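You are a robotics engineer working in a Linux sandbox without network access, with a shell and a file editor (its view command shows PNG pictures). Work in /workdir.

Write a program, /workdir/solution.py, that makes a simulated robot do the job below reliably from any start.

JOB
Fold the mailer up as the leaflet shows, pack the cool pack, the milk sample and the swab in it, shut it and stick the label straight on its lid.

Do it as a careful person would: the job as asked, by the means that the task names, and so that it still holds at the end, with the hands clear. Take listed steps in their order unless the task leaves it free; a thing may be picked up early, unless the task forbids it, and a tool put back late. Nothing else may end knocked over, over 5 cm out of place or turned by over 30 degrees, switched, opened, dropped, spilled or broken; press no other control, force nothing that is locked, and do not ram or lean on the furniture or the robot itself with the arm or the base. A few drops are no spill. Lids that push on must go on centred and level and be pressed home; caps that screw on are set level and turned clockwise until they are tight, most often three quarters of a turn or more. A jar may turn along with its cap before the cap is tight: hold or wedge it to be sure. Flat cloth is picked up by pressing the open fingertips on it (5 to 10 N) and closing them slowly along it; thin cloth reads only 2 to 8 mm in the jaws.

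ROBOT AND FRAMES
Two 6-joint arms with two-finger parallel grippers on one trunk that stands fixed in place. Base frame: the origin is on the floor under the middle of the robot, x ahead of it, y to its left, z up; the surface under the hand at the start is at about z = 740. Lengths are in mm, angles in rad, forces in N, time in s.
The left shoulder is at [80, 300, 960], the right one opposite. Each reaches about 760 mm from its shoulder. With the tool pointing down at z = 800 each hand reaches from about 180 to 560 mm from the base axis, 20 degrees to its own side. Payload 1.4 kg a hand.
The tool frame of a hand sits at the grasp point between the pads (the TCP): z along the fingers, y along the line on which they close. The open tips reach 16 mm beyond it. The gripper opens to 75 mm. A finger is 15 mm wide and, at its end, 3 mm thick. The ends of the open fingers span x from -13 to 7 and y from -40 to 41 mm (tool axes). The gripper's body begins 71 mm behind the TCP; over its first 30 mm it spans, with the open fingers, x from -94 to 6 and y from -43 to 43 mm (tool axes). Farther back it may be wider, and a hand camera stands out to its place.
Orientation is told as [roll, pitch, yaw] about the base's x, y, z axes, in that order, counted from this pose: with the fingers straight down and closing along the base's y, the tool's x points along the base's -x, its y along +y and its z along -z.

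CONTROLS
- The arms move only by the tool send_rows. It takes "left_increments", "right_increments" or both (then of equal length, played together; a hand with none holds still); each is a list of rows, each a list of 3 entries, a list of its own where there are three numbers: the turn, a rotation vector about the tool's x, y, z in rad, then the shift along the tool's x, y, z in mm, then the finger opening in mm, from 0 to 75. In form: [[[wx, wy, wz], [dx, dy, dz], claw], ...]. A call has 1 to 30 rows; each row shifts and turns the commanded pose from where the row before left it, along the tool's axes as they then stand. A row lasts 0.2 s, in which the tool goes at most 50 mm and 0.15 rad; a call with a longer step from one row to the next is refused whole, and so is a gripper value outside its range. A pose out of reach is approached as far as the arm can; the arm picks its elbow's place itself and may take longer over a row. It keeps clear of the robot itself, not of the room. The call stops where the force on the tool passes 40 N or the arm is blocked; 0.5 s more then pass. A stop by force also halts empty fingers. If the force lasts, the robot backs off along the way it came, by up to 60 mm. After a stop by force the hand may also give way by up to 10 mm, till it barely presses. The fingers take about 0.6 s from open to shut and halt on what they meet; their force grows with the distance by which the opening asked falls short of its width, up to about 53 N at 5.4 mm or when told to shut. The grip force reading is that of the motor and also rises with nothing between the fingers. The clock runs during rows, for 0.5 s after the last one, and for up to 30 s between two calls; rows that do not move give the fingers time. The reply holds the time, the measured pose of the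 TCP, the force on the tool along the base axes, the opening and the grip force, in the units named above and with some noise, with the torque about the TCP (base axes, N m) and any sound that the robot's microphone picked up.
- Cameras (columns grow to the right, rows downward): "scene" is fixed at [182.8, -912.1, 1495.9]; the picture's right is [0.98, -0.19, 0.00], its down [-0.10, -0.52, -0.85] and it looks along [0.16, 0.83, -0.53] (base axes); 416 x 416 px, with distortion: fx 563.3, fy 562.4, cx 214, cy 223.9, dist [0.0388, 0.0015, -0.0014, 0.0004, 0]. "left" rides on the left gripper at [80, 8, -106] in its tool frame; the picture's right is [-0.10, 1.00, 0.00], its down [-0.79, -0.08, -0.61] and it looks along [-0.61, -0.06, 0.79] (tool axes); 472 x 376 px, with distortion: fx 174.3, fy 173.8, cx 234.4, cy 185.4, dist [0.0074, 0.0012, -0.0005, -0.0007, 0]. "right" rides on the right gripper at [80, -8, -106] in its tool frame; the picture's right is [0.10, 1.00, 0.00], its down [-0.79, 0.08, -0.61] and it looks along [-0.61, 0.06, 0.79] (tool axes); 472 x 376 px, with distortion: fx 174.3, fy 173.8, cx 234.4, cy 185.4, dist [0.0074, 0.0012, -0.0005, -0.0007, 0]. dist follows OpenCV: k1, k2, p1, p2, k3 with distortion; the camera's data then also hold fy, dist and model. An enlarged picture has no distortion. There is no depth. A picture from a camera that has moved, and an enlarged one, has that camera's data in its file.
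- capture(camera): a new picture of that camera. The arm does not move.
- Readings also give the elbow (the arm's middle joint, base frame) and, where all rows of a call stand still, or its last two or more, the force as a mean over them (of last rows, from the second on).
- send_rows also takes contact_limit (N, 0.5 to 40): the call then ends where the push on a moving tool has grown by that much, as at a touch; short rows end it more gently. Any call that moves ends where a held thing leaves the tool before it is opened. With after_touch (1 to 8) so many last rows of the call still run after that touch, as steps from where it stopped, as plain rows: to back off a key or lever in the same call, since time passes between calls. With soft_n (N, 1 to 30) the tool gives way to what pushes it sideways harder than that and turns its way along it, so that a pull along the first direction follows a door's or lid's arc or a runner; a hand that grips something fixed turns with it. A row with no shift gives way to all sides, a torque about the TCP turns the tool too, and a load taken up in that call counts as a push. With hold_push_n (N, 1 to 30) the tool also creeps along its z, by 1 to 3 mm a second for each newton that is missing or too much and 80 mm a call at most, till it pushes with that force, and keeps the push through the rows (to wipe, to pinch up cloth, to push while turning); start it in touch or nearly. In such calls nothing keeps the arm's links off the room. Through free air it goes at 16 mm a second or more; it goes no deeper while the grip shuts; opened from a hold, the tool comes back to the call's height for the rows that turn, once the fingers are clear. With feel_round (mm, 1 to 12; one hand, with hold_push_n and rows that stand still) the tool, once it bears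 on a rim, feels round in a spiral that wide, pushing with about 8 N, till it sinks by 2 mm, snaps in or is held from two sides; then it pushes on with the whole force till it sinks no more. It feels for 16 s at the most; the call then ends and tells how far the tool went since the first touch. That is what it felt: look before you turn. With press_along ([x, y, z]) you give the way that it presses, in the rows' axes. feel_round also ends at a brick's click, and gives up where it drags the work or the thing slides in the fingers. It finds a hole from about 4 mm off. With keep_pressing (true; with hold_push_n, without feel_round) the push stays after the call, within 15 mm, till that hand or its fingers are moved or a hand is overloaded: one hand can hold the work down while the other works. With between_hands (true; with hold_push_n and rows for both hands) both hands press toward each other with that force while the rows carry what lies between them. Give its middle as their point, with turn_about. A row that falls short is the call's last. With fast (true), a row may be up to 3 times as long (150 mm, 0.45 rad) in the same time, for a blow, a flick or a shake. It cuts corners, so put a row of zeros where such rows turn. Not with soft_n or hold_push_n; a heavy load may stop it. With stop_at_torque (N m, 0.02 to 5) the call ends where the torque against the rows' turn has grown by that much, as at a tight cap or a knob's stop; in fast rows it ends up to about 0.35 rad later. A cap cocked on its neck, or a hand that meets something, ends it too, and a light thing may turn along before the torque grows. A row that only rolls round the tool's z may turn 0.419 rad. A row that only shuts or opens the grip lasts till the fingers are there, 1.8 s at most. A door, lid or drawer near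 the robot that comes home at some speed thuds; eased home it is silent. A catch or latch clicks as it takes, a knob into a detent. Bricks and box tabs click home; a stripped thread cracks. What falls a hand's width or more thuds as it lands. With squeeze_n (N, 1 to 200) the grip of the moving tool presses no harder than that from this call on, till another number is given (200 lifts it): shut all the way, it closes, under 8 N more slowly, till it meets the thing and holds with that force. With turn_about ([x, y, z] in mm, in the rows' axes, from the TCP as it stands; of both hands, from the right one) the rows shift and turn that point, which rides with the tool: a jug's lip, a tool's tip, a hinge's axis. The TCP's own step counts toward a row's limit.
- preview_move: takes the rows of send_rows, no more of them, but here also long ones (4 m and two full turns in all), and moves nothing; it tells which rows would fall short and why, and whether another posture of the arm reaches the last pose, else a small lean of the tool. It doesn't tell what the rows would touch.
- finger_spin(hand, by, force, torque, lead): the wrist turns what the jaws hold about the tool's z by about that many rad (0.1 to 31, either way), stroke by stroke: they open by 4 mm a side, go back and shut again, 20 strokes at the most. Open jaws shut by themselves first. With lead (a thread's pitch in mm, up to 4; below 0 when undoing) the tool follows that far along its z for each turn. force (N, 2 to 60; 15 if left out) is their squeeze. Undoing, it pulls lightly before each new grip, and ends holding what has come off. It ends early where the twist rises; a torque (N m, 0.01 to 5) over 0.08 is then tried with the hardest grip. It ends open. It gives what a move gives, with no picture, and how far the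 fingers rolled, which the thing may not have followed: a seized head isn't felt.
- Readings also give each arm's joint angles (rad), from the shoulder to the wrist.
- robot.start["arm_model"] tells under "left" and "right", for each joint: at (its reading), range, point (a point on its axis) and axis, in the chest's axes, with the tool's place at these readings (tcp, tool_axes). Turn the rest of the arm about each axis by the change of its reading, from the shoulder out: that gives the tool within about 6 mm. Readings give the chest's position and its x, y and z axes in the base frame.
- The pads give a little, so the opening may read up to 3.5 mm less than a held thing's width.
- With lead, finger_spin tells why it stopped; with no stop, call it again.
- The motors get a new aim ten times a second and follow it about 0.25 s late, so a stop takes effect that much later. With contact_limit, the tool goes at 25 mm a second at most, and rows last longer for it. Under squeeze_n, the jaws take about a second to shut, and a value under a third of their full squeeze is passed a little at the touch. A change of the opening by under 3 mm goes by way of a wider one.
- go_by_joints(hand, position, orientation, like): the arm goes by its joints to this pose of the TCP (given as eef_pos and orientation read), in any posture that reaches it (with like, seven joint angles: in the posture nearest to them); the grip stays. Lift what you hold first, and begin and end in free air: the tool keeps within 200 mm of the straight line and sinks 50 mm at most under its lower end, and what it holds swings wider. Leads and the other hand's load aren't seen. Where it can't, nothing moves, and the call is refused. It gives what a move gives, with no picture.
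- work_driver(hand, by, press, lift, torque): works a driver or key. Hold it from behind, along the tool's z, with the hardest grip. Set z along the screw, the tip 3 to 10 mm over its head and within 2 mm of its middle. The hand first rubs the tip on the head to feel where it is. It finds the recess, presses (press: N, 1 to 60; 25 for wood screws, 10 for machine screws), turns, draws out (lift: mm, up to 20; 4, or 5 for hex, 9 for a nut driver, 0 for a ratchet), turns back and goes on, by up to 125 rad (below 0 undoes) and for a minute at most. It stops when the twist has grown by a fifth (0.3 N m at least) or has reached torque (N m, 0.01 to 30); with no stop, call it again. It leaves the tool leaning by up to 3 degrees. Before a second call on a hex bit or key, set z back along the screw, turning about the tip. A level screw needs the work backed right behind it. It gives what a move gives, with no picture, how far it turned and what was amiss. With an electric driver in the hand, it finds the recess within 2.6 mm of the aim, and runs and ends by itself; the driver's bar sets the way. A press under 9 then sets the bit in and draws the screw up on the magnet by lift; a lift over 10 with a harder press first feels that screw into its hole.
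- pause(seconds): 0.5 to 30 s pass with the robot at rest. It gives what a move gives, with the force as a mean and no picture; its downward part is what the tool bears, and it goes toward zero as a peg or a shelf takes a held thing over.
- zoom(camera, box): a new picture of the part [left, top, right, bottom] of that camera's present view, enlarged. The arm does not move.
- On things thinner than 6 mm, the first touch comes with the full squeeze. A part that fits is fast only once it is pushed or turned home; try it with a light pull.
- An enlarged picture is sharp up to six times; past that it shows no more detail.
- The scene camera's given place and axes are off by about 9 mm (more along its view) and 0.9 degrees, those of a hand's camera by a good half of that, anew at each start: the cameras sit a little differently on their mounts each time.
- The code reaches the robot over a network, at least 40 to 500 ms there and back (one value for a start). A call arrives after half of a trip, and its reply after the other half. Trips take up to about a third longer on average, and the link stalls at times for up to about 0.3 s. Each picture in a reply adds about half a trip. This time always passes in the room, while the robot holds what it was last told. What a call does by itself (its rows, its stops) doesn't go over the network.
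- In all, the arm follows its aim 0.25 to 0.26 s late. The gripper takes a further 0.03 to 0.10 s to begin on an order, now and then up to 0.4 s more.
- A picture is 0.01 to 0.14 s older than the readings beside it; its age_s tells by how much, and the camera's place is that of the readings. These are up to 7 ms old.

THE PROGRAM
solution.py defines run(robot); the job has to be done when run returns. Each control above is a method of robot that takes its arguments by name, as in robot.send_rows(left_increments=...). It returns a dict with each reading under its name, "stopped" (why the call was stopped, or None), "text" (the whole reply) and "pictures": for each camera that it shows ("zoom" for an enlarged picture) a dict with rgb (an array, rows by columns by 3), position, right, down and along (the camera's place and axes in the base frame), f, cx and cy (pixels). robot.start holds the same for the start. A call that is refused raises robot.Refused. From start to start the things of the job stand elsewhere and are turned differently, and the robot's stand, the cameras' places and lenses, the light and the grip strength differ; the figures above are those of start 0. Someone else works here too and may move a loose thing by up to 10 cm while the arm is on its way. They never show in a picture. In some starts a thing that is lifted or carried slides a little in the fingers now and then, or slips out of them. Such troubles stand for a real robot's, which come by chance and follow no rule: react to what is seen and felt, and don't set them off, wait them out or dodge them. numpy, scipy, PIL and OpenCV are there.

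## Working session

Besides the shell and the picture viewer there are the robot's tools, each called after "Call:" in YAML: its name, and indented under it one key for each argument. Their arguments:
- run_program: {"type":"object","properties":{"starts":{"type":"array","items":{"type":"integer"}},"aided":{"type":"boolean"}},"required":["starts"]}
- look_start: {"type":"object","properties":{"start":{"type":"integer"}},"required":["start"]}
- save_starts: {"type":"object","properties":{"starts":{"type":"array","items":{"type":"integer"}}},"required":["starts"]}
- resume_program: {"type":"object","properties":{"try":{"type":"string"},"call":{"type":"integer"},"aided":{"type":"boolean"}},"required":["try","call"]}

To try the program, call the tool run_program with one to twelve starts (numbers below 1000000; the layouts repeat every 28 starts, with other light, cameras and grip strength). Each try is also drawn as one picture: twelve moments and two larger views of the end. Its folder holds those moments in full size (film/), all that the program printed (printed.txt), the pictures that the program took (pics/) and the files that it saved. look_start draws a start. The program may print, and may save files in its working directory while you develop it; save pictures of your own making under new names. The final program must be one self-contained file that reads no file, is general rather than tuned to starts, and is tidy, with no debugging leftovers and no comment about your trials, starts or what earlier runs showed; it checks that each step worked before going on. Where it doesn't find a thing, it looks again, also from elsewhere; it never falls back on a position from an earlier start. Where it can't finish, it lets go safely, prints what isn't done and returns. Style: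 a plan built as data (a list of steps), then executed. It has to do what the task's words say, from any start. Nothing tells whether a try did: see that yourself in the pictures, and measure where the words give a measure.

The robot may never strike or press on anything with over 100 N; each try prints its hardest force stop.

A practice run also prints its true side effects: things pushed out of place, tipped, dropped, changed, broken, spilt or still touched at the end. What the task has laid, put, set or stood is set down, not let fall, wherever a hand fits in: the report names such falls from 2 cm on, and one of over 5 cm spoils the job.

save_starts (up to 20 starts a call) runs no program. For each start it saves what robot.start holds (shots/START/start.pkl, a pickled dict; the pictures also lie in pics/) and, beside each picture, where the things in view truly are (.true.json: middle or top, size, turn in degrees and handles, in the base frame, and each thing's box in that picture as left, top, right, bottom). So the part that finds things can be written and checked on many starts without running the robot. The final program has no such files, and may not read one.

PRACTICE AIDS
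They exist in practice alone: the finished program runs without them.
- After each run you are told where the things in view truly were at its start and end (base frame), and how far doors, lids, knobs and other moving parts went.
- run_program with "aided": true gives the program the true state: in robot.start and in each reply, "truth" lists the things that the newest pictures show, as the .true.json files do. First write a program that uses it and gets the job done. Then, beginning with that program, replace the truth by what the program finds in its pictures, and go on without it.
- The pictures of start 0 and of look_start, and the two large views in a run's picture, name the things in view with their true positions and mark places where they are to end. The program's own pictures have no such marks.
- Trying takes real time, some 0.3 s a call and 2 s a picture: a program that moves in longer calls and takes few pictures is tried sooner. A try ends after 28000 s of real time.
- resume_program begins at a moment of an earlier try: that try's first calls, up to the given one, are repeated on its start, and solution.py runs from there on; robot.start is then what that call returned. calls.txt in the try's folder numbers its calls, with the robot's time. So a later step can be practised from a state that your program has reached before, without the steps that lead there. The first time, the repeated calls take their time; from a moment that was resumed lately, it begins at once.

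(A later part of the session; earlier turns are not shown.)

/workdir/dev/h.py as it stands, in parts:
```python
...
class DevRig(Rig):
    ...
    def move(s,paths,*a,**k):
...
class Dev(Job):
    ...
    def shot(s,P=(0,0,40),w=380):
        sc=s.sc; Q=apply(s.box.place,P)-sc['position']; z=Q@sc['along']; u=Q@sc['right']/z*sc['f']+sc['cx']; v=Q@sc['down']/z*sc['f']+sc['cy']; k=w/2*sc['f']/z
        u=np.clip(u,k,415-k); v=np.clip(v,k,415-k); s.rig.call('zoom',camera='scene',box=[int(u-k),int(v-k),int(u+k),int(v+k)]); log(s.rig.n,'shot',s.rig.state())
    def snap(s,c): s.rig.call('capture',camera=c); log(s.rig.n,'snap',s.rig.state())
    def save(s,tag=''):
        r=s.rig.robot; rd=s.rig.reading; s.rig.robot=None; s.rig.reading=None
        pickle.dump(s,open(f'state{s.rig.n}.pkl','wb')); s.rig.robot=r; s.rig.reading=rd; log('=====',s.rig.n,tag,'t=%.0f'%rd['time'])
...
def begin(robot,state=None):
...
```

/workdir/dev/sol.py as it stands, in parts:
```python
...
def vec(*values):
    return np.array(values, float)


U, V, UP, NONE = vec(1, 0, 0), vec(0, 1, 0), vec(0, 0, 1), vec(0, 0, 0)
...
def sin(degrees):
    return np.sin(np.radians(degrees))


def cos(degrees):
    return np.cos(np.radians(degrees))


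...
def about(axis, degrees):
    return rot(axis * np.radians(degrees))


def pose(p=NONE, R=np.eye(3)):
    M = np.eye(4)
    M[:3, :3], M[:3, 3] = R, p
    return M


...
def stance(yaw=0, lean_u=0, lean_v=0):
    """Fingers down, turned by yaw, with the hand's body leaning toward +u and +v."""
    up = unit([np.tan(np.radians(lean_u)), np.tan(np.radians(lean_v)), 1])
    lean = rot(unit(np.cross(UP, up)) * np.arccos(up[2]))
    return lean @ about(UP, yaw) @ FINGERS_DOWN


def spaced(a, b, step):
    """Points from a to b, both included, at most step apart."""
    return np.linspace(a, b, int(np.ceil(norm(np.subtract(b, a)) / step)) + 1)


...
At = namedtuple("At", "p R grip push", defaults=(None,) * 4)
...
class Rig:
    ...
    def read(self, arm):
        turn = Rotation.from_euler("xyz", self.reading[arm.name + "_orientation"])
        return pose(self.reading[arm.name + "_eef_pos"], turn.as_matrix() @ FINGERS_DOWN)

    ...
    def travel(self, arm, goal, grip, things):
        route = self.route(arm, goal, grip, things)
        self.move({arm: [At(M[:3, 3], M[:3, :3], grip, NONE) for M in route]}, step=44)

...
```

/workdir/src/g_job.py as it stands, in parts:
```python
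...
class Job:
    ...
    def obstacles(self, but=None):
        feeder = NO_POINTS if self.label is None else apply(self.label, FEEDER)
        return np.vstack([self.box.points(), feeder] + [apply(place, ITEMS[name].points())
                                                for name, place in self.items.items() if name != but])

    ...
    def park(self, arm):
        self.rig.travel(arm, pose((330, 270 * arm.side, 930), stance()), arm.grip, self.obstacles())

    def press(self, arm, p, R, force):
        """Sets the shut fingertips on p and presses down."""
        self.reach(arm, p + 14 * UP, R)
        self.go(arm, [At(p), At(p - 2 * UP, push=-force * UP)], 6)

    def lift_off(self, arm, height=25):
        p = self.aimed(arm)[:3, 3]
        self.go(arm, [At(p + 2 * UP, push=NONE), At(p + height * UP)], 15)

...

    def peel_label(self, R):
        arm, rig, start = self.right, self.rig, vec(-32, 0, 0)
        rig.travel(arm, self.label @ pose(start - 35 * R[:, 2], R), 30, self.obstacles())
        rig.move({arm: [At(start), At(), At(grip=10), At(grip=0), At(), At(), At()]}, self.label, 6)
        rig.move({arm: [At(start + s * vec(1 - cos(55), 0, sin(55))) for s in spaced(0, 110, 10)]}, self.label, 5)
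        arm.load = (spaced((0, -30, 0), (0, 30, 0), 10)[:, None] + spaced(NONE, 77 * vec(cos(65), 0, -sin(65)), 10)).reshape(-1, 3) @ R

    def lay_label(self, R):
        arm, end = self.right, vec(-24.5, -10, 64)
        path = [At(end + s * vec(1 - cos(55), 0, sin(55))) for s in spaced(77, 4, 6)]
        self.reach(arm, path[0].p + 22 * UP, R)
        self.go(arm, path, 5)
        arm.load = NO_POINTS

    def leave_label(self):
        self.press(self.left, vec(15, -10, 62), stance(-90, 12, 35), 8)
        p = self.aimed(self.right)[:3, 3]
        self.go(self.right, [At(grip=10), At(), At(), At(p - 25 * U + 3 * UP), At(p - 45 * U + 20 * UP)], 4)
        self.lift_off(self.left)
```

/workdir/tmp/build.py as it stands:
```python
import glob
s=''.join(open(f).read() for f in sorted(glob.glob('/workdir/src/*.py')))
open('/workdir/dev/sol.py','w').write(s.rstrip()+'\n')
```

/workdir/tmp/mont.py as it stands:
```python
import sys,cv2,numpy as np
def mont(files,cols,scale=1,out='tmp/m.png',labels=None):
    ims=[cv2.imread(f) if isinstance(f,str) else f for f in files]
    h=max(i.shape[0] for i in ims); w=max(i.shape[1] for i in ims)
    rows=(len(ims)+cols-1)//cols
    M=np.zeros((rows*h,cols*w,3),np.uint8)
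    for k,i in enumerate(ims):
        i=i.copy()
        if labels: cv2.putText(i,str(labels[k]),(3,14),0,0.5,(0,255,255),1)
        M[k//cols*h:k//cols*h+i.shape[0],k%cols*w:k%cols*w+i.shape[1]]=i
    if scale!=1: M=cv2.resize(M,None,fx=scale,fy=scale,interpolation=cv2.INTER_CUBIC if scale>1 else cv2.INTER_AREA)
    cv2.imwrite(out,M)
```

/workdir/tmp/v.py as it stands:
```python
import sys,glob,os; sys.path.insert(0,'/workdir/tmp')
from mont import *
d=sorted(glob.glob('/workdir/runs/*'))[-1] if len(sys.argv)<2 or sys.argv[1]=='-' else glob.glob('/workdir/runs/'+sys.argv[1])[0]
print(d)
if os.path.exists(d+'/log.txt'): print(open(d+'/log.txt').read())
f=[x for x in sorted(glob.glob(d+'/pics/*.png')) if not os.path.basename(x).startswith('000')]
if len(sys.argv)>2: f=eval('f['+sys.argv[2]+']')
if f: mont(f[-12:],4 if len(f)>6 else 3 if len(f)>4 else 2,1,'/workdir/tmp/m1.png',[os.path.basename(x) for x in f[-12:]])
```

View /workdir/tmp/m1.png

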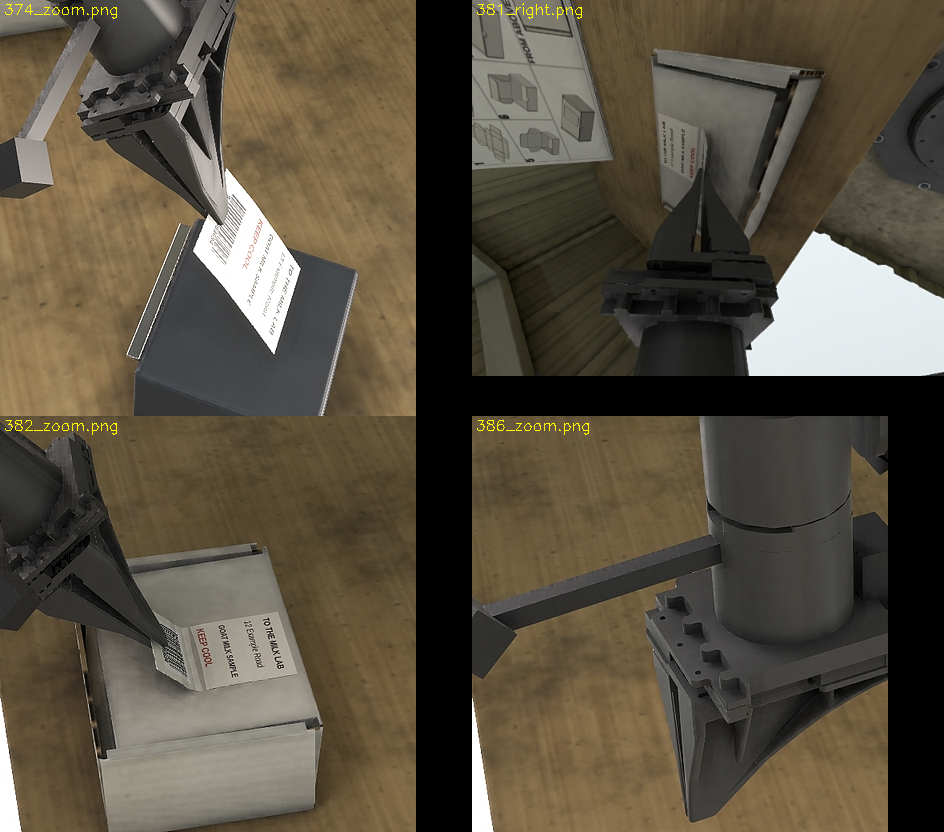

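```bash
cd /workdir; python - <<'E'
s=open('src/g_job.py').read()
s=s.replace("rig.move({arm: [At(start), At(), At(grip=10), At(grip=0), At(), At(), At()]}, self.label, 6)","rig.move({arm: [At(start), At(), At(start + (2, 0, 4), grip=12), At(start + (3, 0, 7), grip=0), At(), At(), At()]}, self.label, 6)")
s=s.replace("for s in spaced(0, 110, 10)]}, self.label, 5)","for s in spaced(10, 110, 10)]}, self.label, 5)")
s=s.replace("vec(-24.5, -10, 64)","vec(-32, -10, 63)").replace("spaced(77, 4, 6)]","spaced(77, 11, 6)] + [At(push=-UP)]")
open('src/g_job.py','w').write(s)
E
python tmp/build.py
cat > solution.py <<'E'
import sys; sys.path.insert(0,'/workdir/dev')
from h import *
@guarded
def run(robot):
    j=begin(robot,('047',303)); j.rig.chop=0; rig=j.rig; a=j.right; rig.showlabel=1
    j.label=pose((401,-408,815),about(UP,-36)); R=about(V,-40)@stance(90)
    j.park(j.left)
    try:
        j.peel_label(R); j.snap('right'); j.save()
        j.lay_label(R); j.shot((0,0,60),250); j.save(); rig.chop=2
        j.leave_label(); j.snap('right'); j.save(); j.shot((0,0,60),250)
        j.press(j.left,vec(-28,-10,61),stance(-90,0,25),8); j.lift_off(j.left,60)
    finally: j.shot((0,0,60),250)
E
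python dev/dry.py
```

```text
--
lay_label right hand,link,box,joint,table [ 40. 120.   1.  51. 103.] at [-27. -10.  72.]
--
--
travel left hand,link,box,joint,table [ 15.  43.  39.  43. 128.] at [-28. -10.  75.]
press left hand,link,box,joint,table [ 12.  41.  35.  58. 119.] at [-28. -10.  59.]
lift_off left hand,link,box,joint,table [ 12.  41.  35.  48. 120.] at [-28. -10. 119.]
[" !! ['']", '321 lift_off l[-28 -10 119]e[-0 0 0]F[0 0 0] | L[44 -412 75]y-34 t0 z[814.0, 816.0] s[60.0, 90.0, 0.0]']
```

Call:
resume_program:
  try: "047_start22"
  call: 303
  aided: true

```text
start 22: the program ran to its end; ended at 715 s after 6 calls; force stops 1, the hardest at 40 N; side effects: ms label is still touched; picture: runs/050_start22/film.png
truly, at the start (base frame, mm): mailer middle [349.0, -43.0, 741.0], turned -87.0 degrees; cool pack middle [464.0, 271.0, 750.0], turned -148.0 degrees; mailer inside top [353.0, -42.0, 743.0], turned -87.0 degrees; milk sample middle [408.0, 379.0, 757.0], turned -151.0 degrees; swab middle [607.0, 174.0, 748.0], turned -168.0 degrees; label middle [401.0, -408.0, 815.0], turned -126.0 degrees; mailer left inner wall middle [339.0, 146.0, 741.0], turned to 0.0 degrees (shut 90.0, open 0.0); mailer front wall middle [260.0, -47.0, 741.0], turned to -0.0 degrees (shut 90.0, open 0.0); mailer left wall top middle [341.0, 113.0, 741.0], turned to 0.0 degrees (shut 90.0, open 0.0); mailer right front ear middle [267.0, -161.0, 741.0], turned to -0.0 degrees (shut 90.0, open 0.0); mailer left outer wall middle [343.0, 79.0, 741.0], turned to -0.0 degrees (shut 90.0, open 0.0); mailer left front ear middle [255.0, 66.0, 741.0], turned to -0.0 degrees (shut 90.0, open 0.0); mailer left back ear middle [431.0, 76.0, 741.0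], turned to 0.0 degrees (shut 90.0, open 0.0); mailer right outer wall middle [355.0, -164.0, 741.0], turned to -0.0 degrees (shut 90.0, open 0.0); mailer right wall top middle [357.0, -198.0, 741.0], turned to 0.0 degrees (shut 90.0, open 0.0); mailer back wall middle [439.0, -38.0, 741.0], turned to -0.0 degrees (shut 90.0, open 0.0)
truly, at the end (base frame, mm): mailer middle [371.0, 5.0, 741.0], turned -92.0 degrees; label middle [409.0, -412.0, 826.0], turned -126.0 degrees; label feeder middle [432.0, -430.0, 777.0], turned -126.0 degrees; black lead middle [388.0, -580.0, 743.0]; black plug middle [507.0, -546.0, 746.0], turned -90.0 degrees; mailer left wall top middle [374.0, 93.0, 803.0], turned to 88.6 degrees (shut 90.0, open 0.0); mailer left front ear middle [340.0, 94.0, 771.0], turned to 89.5 degrees (shut 90.0, open 0.0); mailer left outer wall middle [374.0, 96.0, 772.0], turned to 89.5 degrees (shut 90.0, open 0.0); mailer left inner wall middle [373.0, 89.0, 773.0], turned to 90.7 degrees (shut 90.0, open 0.0); mailer left lid wing middle [381.0, 80.0, 778.0], turned to 101.8 degrees (shut 90.0, open 0.0); mailer left back ear middle [409.0, 92.0, 773.0], turned to 89.5 degrees (shut 90.0, open 0.0); black plug middle [507.0, -614.0, 746.0], turned -90.0 degrees; mailer right wall top middle [368.0, -82.0, 803.0], turned to 88.9 degrees (shut 90.0, open 0.0); mailer lid middle [379.0, 5.0, 800.0], turned to 98.0 degrees (shut 90.0, open 0.0); mailer right outer wall middle [368.0, -86.0, 772.0], turned to 89.5 degrees (shut 90.0, open 0.0); mailer right inner wall middle [368.0, -79.0, 773.0], turned to 90.5 degrees (shut 90.0, open 0.0)
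truly, parts that move: mailer left inner wall turns from 90 (shut) to 0 (open) degrees: 0 at the start, 0 to 90.7 on the way, 90.7 at the end; mailer front wall turns from 90 (shut) to 0 (open) degrees: -0 at the start, -0 to 88.7 on the way, 88.7 at the end; mailer left wall top turns from 90 (shut) to 0 (open) degrees: 0 at the start, 0 to 88.6 on the way, 88.6 at the end; mailer right front ear turns from 90 (shut) to 0 (open) degrees: -0 at the start, -0 to 89.5 on the way, 89.5 at the end; mailer left outer wall turns from 90 (shut) to 0 (open) degrees: -0 at the start, -0 to 89.5 on the way, 89.5 at the end; mailer left front ear turns from 90 (shut) to 0 (open) degrees: -0 at the start, -0 to 89.5 on the way, 89.5 at the end; mailer left back ear turns from 90 (shut) to 0 (open) degrees: 0 at the start, 0 to 89.5 on the way, 89.5 at the end; mailer right outer wall turns from 90 (shut) to 0 (open) degrees: -0 at the start, -0 to 89.5 on the way, 89.5 at the end
```

```bash
cd /workdir; python tmp/v.py - 1: | sed 's/ s\[60.0, 90.0, 0.0\]//'
```

```text
/workdir/runs/050_start22
305 travel l[-50 263 191]e[-0 -0 1]F[-0 0 -2]g66.4 | L[44 -412 75]y-34 t0 z[814.0, 816.0]
307 travel r[-2 -379 102]e[-0 2 0]F[4 -5 -7]g29.7 | L[44 -412 75]y-34 t0 z[814.0, 816.0]
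 !! ['stopped in row 10 (right hand): the force on the tool passed its limit at 40 N (the readings are from after the stop); the commanded pose is now the measured one']
308 peel_label r[23 -398 90]e[0 0 0]F[0 0 0] | L[52 -415 86]y-34 t0 z[815.0, 838.0]
309 shot L[52 -415 86]y-34 t0 z[815.0, 838.0]
sol.Trouble: a move ended early (stopped in row 10 (right hand): the force on the tool passed its limit at 40 N (the readings are from after the stop); the commanded pose is now the measured one)
play:485 < move:463 < move:50 < peel_label:920 < run:9 < run:91
```

View /workdir/tmp/m1.png

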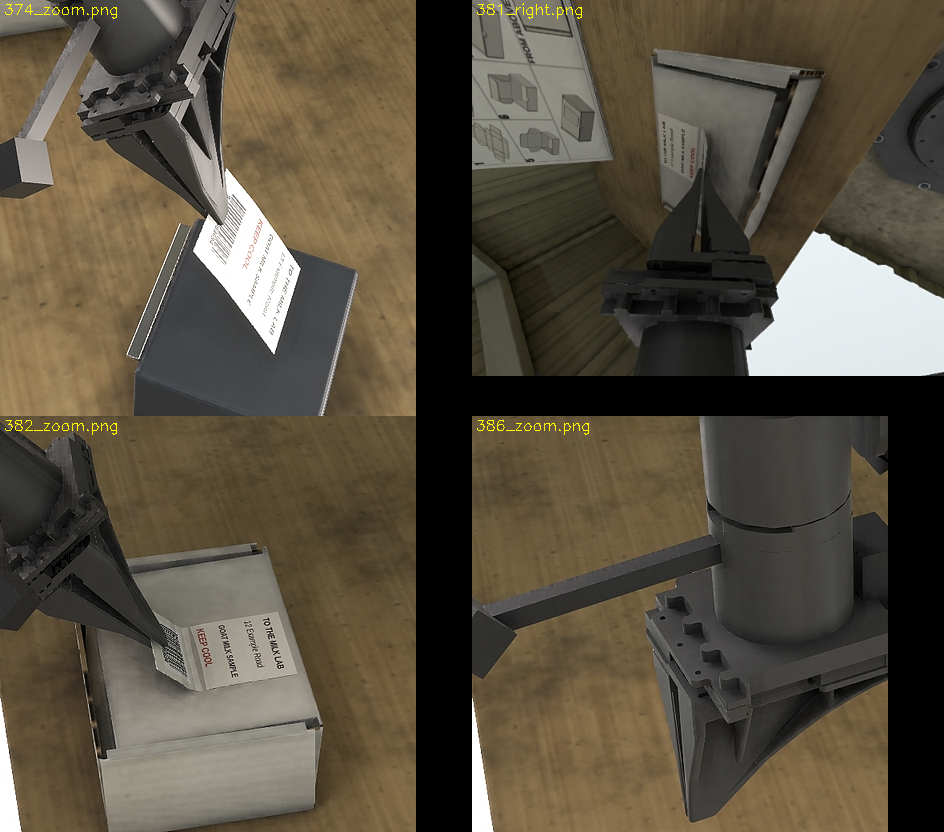

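```bash
cd /workdir; python - <<'E'
s=open('src/g_job.py').read()
a=s.index('    def peel_label'); b=s.index('        arm.load = (spaced((0, -30')
s=s[:a]+'''    def peel_label(self, R):
        arm, rig, start = self.right, self.rig, vec(-29, 0, 2)
        rig.travel(arm, self.label @ pose(start - 35 * R[:, 2], R), 36, self.obstacles())
        rig.move({arm: [At(start), At(), At(vec(-25, 0, 15), grip=14), At(grip=0), At(), At(), At()]}, self.label, 5)
        rig.move({arm: [At(vec(-32, 0, 0) + s * vec(1 - cos(55), 0, sin(55))) for s in spaced(20, 110, 10)]}, self.label, 5)
'''+s[b:]
s=s.replace("vec(-32, -10, 63)","vec(-26, -10, 63)").replace("spaced(77, 11, 6)]","spaced(77, 17, 6)]")
s=s.replace("At(p - 25 * U + 3 * UP), At(p - 45 * U + 20 * UP)]","At(p - 12 * U - 3 * UP), At(p - 30 * U - 3 * UP), At(p - 60 * U + 20 * UP)]")
open('src/g_job.py','w').write(s)
E
python tmp/build.py; python dev/dry.py
```

```text
--
lay_label right hand,link,box,joint,table [ 40. 118.   2.  52. 108.] at [-19. -10.  77.]
--
--
[" !! ['']", '321 lift_off l[-28 -10 119]e[-0 0 0]F[0 0 0] | L[44 -412 75]y-34 t0 z[814.0, 816.0] s[60.0, 90.0, 0.0]']
```

Call:
resume_program:
  try: "047_start22"
  call: 303
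  aided: true

```text
start 22: the program ran to its end; ended at 756 s after 25 calls; force stops 0; side effects: none; picture: runs/051_start22/film.png
truly, at the start (base frame, mm): mailer middle [349.0, -43.0, 741.0], turned -87.0 degrees; cool pack middle [464.0, 271.0, 750.0], turned -148.0 degrees; mailer inside top [353.0, -42.0, 743.0], turned -87.0 degrees; milk sample middle [408.0, 379.0, 757.0], turned -151.0 degrees; swab middle [607.0, 174.0, 748.0], turned -168.0 degrees; label middle [401.0, -408.0, 815.0], turned -126.0 degrees; mailer left inner wall middle [339.0, 146.0, 741.0], turned to 0.0 degrees (shut 90.0, open 0.0); mailer front wall middle [260.0, -47.0, 741.0], turned to -0.0 degrees (shut 90.0, open 0.0); mailer left wall top middle [341.0, 113.0, 741.0], turned to 0.0 degrees (shut 90.0, open 0.0); mailer right front ear middle [267.0, -161.0, 741.0], turned to -0.0 degrees (shut 90.0, open 0.0); mailer left outer wall middle [343.0, 79.0, 741.0], turned to -0.0 degrees (shut 90.0, open 0.0); mailer left front ear middle [255.0, 66.0, 741.0], turned to -0.0 degrees (shut 90.0, open 0.0); mailer left back ear middle [431.0, 76.0, 741.0], turned to 0.0 degrees (shut 90.0, open 0.0); mailer right outer wall middle [355.0, -164.0, 741.0], turned to -0.0 degrees (shut 90.0, open 0.0); mailer right wall top middle [357.0, -198.0, 741.0], turned to 0.0 degrees (shut 90.0, open 0.0); mailer back wall middle [439.0, -38.0, 741.0], turned to -0.0 degrees (shut 90.0, open 0.0)
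truly, at the end (base frame, mm): mailer middle [366.0, 6.0, 741.0], turned -92.0 degrees; label middle [379.0, -8.0, 802.0], turned -92.0 degrees; mailer front wall middle [306.0, 8.0, 772.0], turned to 88.6 degrees (shut 90.0, open 0.0); mailer lid middle [374.0, 5.0, 800.0], turned to 98.0 degrees (shut 90.0, open 0.0); mailer tuck flap middle [313.0, 8.0, 771.0], turned to 80.7 degrees (shut 90.0, open 0.0); mailer right wall top middle [362.0, -82.0, 803.0], turned to 88.8 degrees (shut 90.0, open 0.0); mailer right front ear middle [329.0, -81.0, 771.0], turned to 89.5 degrees (shut 90.0, open 0.0); mailer left wall top middle [369.0, 93.0, 803.0], turned to 88.6 degrees (shut 90.0, open 0.0); mailer right lid wing middle [371.0, -72.0, 777.0], turned to 95.4 degrees (shut 90.0, open 0.0); mailer left lid wing middle [377.0, 80.0, 778.0], turned to 101.7 degrees (shut 90.0, open 0.0); mailer right inner wall middle [363.0, -78.0, 773.0], turned to 90.5 degrees (shut 90.0, open 0.0); mailer back wall middle [428.0, 3.0, 772.0], turned to 84.2 degrees (shut 90.0, open 0.0); mailer left front ear middle [336.0, 94.0, 771.0], turned to 89.5 degrees (shut 90.0, open 0.0); mailer left inner wall middle [369.0, 89.0, 773.0], turned to 90.7 degrees (shut 90.0, open 0.0); mailer right outer wall middle [362.0, -85.0, 772.0], turned to 89.5 degrees (shut 90.0, open 0.0); mailer left outer wall middle [370.0, 97.0, 772.0], turned to 89.5 degrees (shut 90.0, open 0.0)
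truly, parts that move: mailer left inner wall turns from 90 (shut) to 0 (open) degrees: 0 at the start, 0 to 90.7 on the way, 90.7 at the end; mailer front wall turns from 90 (shut) to 0 (open) degrees: -0 at the start, -0 to 88.7 on the way, 88.6 at the end; mailer left wall top turns from 90 (shut) to 0 (open) degrees: 0 at the start, 0 to 88.6 on the way, 88.6 at the end; mailer right front ear turns from 90 (shut) to 0 (open) degrees: -0 at the start, -0 to 89.5 on the way, 89.5 at the end; mailer left outer wall turns from 90 (shut) to 0 (open) degrees: -0 at the start, -0 to 89.5 on the way, 89.5 at the end; mailer left front ear turns from 90 (shut) to 0 (open) degrees: -0 at the start, -0 to 89.5 on the way, 89.5 at the end; mailer left back ear turns from 90 (shut) to 0 (open) degrees: 0 at the start, 0 to 89.5 on the way, 89.5 at the end; mailer right outer wall turns from 90 (shut) to 0 (open) degrees: -0 at the start, -0 to 89.5 on the way, 89.5 at the end
```

```bash
cd /workdir; python tmp/v.py - 1: | sed 's/ s\[60.0, 90.0, 0.0\]//'
```

```text
/workdir/runs/051_start22
305 travel l[-50 263 190]e[-0 -1 0]F[-0 0 -1]g66.4 | L[44 -412 75]y-34 t0 z[814.0, 816.0]
307 travel r[0 -381 104]e[-1 2 0]F[5 -6 -8]g35.7 | L[44 -412 75]y-34 t0 z[814.0, 816.0]
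308 peel_label r[21 -399 90]e[-2 -1 -0]F[-0 1 1]g0.4 | L[48 -414 87]y-34 t0 z[815.0, 839.0]
309 peel_label r[55 -422 165]e[-1 -2 -1]F[-1 2 1]g0.4 | L[71 -431 136]y-34 t55 z[839.0, 913.0]
310 snap L[71 -431 136]y-34 t55 z[839.0, 913.0]
===== 310 t=721
312 travel r[6 -12 147]e[-1 -2 -1]F[-1 -0 1]g0.4 | L[27 -12 120]y1 t55 z[823.0, 896.0]
313 lay_label r[-20 -12 75]e[-1 -2 -2]F[-1 0 0]g0.4 | M[-4 1]y-0 L[14 -12 74]y-0 t3 z[802.0, 826.0]
314 shot M[-4 1]y-0 lw=102 L[14 -12 74]y-0 t3 z[802.0, 826.0]
===== 314 t=732
316 travel l[15 -10 77]e[-0 0 1]F[-0 -1 -2] | M[-5 0]y-0 L[14 -12 74]y-0 t3 z[802.0, 825.0]
317 press l[14 -9 64]e[-1 1 4]F[-0 -2 -13] | M[-5 0]y-1 L[14 -12 73]y-0 t2 z[801.0, 825.0]
318 leave_label r[-20 -12 75]e[-1 -2 -2]F[-1 0 -1]g10.3 | M[-5 0]y-1 L[12 -12 71]y-0 t2 z[801.0, 822.0]
319 leave_label r[-33 -12 71]e[-2 -2 -3]F[-0 0 0]g10.3 | M[-5 0]y-1 L[9 -13 65]y-0 t2 z[801.0, 810.0]
320 leave_label r[-81 -12 93]e[-2 -2 -4]F[-1 1 2]g10.3 | M[-5 0]y-1 L[8 -13 62]y-0 t2 z[800.0, 804.0]
321 lift_off l[13 -10 85]e[-2 0 -0]F[0 0 -1] | M[-5 0]y-1 L[8 -13 62]y-0 t2 z[800.0, 805.0]
322 snap M[-5 0]y-1 L[8 -13 62]y-0 t2 z[800.0, 805.0]
===== 322 t=749
323 shot M[-5 0]y-1 L[8 -13 62]y-0 t2 z[800.0, 805.0]
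325 travel l[-30 -9 75]e[-2 1 0]F[0 -0 -2] | M[-5 0]y-1 L[8 -13 62]y-0 t2 z[800.0, 805.0]
326 press l[-31 -8 60]e[-3 2 1]F[1 -1 -13] | M[-5 0]y-1 L[8 -13 62]y-0 t2 z[800.0, 805.0]
327 lift_off l[-28 -10 118]e[0 0 -1]F[0 0 1] | M[-5 0]y-1 L[8 -13 62]y-0 t2 z[800.0, 805.0]
328 shot M[-5 0]y-1 L[8 -13 62]y-0 t2 z[800.0, 805.0]
```

View /workdir/tmp/m1.png

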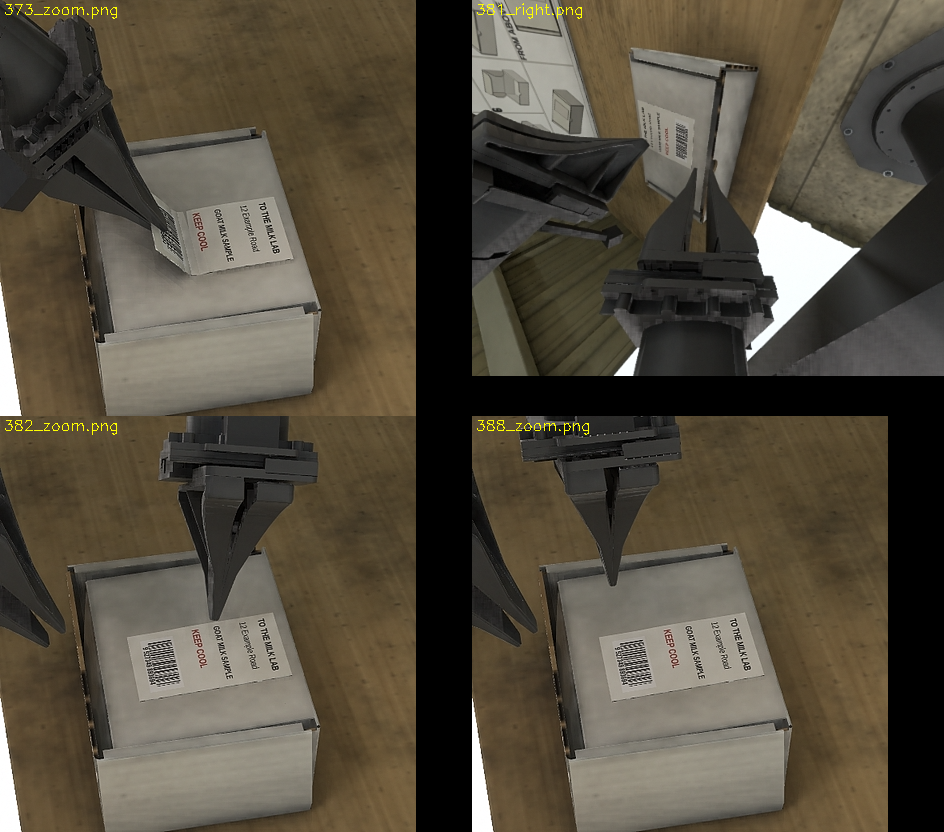

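```bash
cd /workdir; ls; wc -l src/*.py dev/*.py; cat src/a_geometry.py
```

```text
dev
pics
runs
shots
solution.py
src
start0
tmp
   136 src/a_geometry.py
   147 src/b_arm.py
    74 src/c_mailer.py
    36 src/c_things.py
   162 src/d_rig.py
   380 src/g_job.py
    59 dev/base0.py
    34 dev/cal0.py
    38 dev/dry.py
    93 dev/h.py
   935 dev/sol.py
    68 dev/vis0.py
    92 dev/x0.py
    79 dev/x1.py
  2333 total
"""Fold a mailer, pack it, shut it and label it.

Lengths are in mm, forces in N, angles in degrees unless they are joint angles or
rotation vectors.  The mailer's frame has its origin on the table under the middle of
the floor panel, u toward the lid, v to the left and z up.
"""
import re
from collections import namedtuple
from contextlib import suppress

import cv2
import numpy as np
from scipy.ndimage import gaussian_filter, map_coordinates
from scipy.optimize import least_squares
from scipy.spatial import cKDTree
from scipy.spatial.transform import Rotation


class Trouble(Exception):
    """Something did not go as the step needs it."""


# ---------------------------------------------------------------- geometry

def vec(*values):
    return np.array(values, float)


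U, V, UP, NONE = vec(1, 0, 0), vec(0, 1, 0), vec(0, 0, 1), vec(0, 0, 0)
TABLE = 740.0


def sin(degrees):
    return np.sin(np.radians(degrees))


def cos(degrees):
    return np.cos(np.radians(degrees))


def wrap(degrees, period=360):
    return (degrees + period / 2) % period - period / 2


def norm(v):
    return float(np.linalg.norm(v))


def unit(v):
    return np.asarray(v, float) / max(norm(v), 1e-9)


def rot(rotvec):
    return cv2.Rodrigues(np.asarray(rotvec, float))[0]


def rotvec_of(R):
    return Rotation.from_matrix(R).as_rotvec()


def about(axis, degrees):
    return rot(axis * np.radians(degrees))


def pose(p=NONE, R=np.eye(3)):
    M = np.eye(4)
    M[:3, :3], M[:3, 3] = R, p
    return M


def inverse(M):
    return pose(-M[:3, 3] @ M[:3, :3], M[:3, :3].T)


def apply(M, points):
    return np.asarray(points, float) @ M[:3, :3].T + M[:3, 3]


def twist(x):
    return pose(x[3:6], rot(x[:3]))


def blend(A, B, t):
    turn = rotvec_of(A[:3, :3].T @ B[:3, :3])
    return pose(A[:3, 3] * (1 - t) + B[:3, 3] * t, A[:3, :3] @ rot(turn * t))


def on_table(x, y, yaw):
    return pose((x, y, TABLE), about(UP, yaw))


def heading(M):
    return np.degrees(np.arctan2(M[1, 0], M[0, 0]))


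FINGERS_DOWN = np.diag([-1.0, 1, -1])


def stance(yaw=0, lean_u=0, lean_v=0):
    """Fingers down, turned by yaw, with the hand's body leaning toward +u and +v."""
    up = unit([np.tan(np.radians(lean_u)), np.tan(np.radians(lean_v)), 1])
    lean = rot(unit(np.cross(UP, up)) * np.arccos(up[2]))
    return lean @ about(UP, yaw) @ FINGERS_DOWN


def spaced(a, b, step):
    """Points from a to b, both included, at most step apart."""
    return np.linspace(a, b, int(np.ceil(norm(np.subtract(b, a)) / step)) + 1)


def within(polygon, points):
    """Which of the points lie in the polygon."""
    a, b = polygon, np.roll(polygon, -1, 0)
    x, y = points[:, :1], points[:, 1:2]
    slope = (b[:, 0] - a[:, 0]) / (b[:, 1] - a[:, 1] + 1e-9)
    crossed = ((a[:, 1] > y) != (b[:, 1] > y)) & (x < a[:, 0] + (y - a[:, 1]) * slope)
    return crossed.sum(1) % 2 == 1


def sleeve(sections, step):
    """Points on a solid given by rectangles (z, x0, x1, y0, y1)."""
    points = []
    for lower, upper in zip(sections, sections[1:]):
        for z, x0, x1, y0, y1 in spaced(lower, upper, step):
            corners = np.array([(x0, y0, z), (x1, y0, z), (x1, y1, z), (x0, y1, z)])
            points += [spaced(a, b, step) for a, b in zip(corners, np.roll(corners, 1, 0))]
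    for z, x0, x1, y0, y1 in (sections[0], sections[-1]):
        points += [spaced((x0, y, z), (x1, y, z), step) for y in spaced(y0, y1, step)]
    return np.vstack(points)


def block(length, width, height, step=10):
    """Points on a box that stands on the origin."""
    return sleeve([(z, -length / 2, length / 2, -width / 2, width / 2) for z in (0, height)], step)
```

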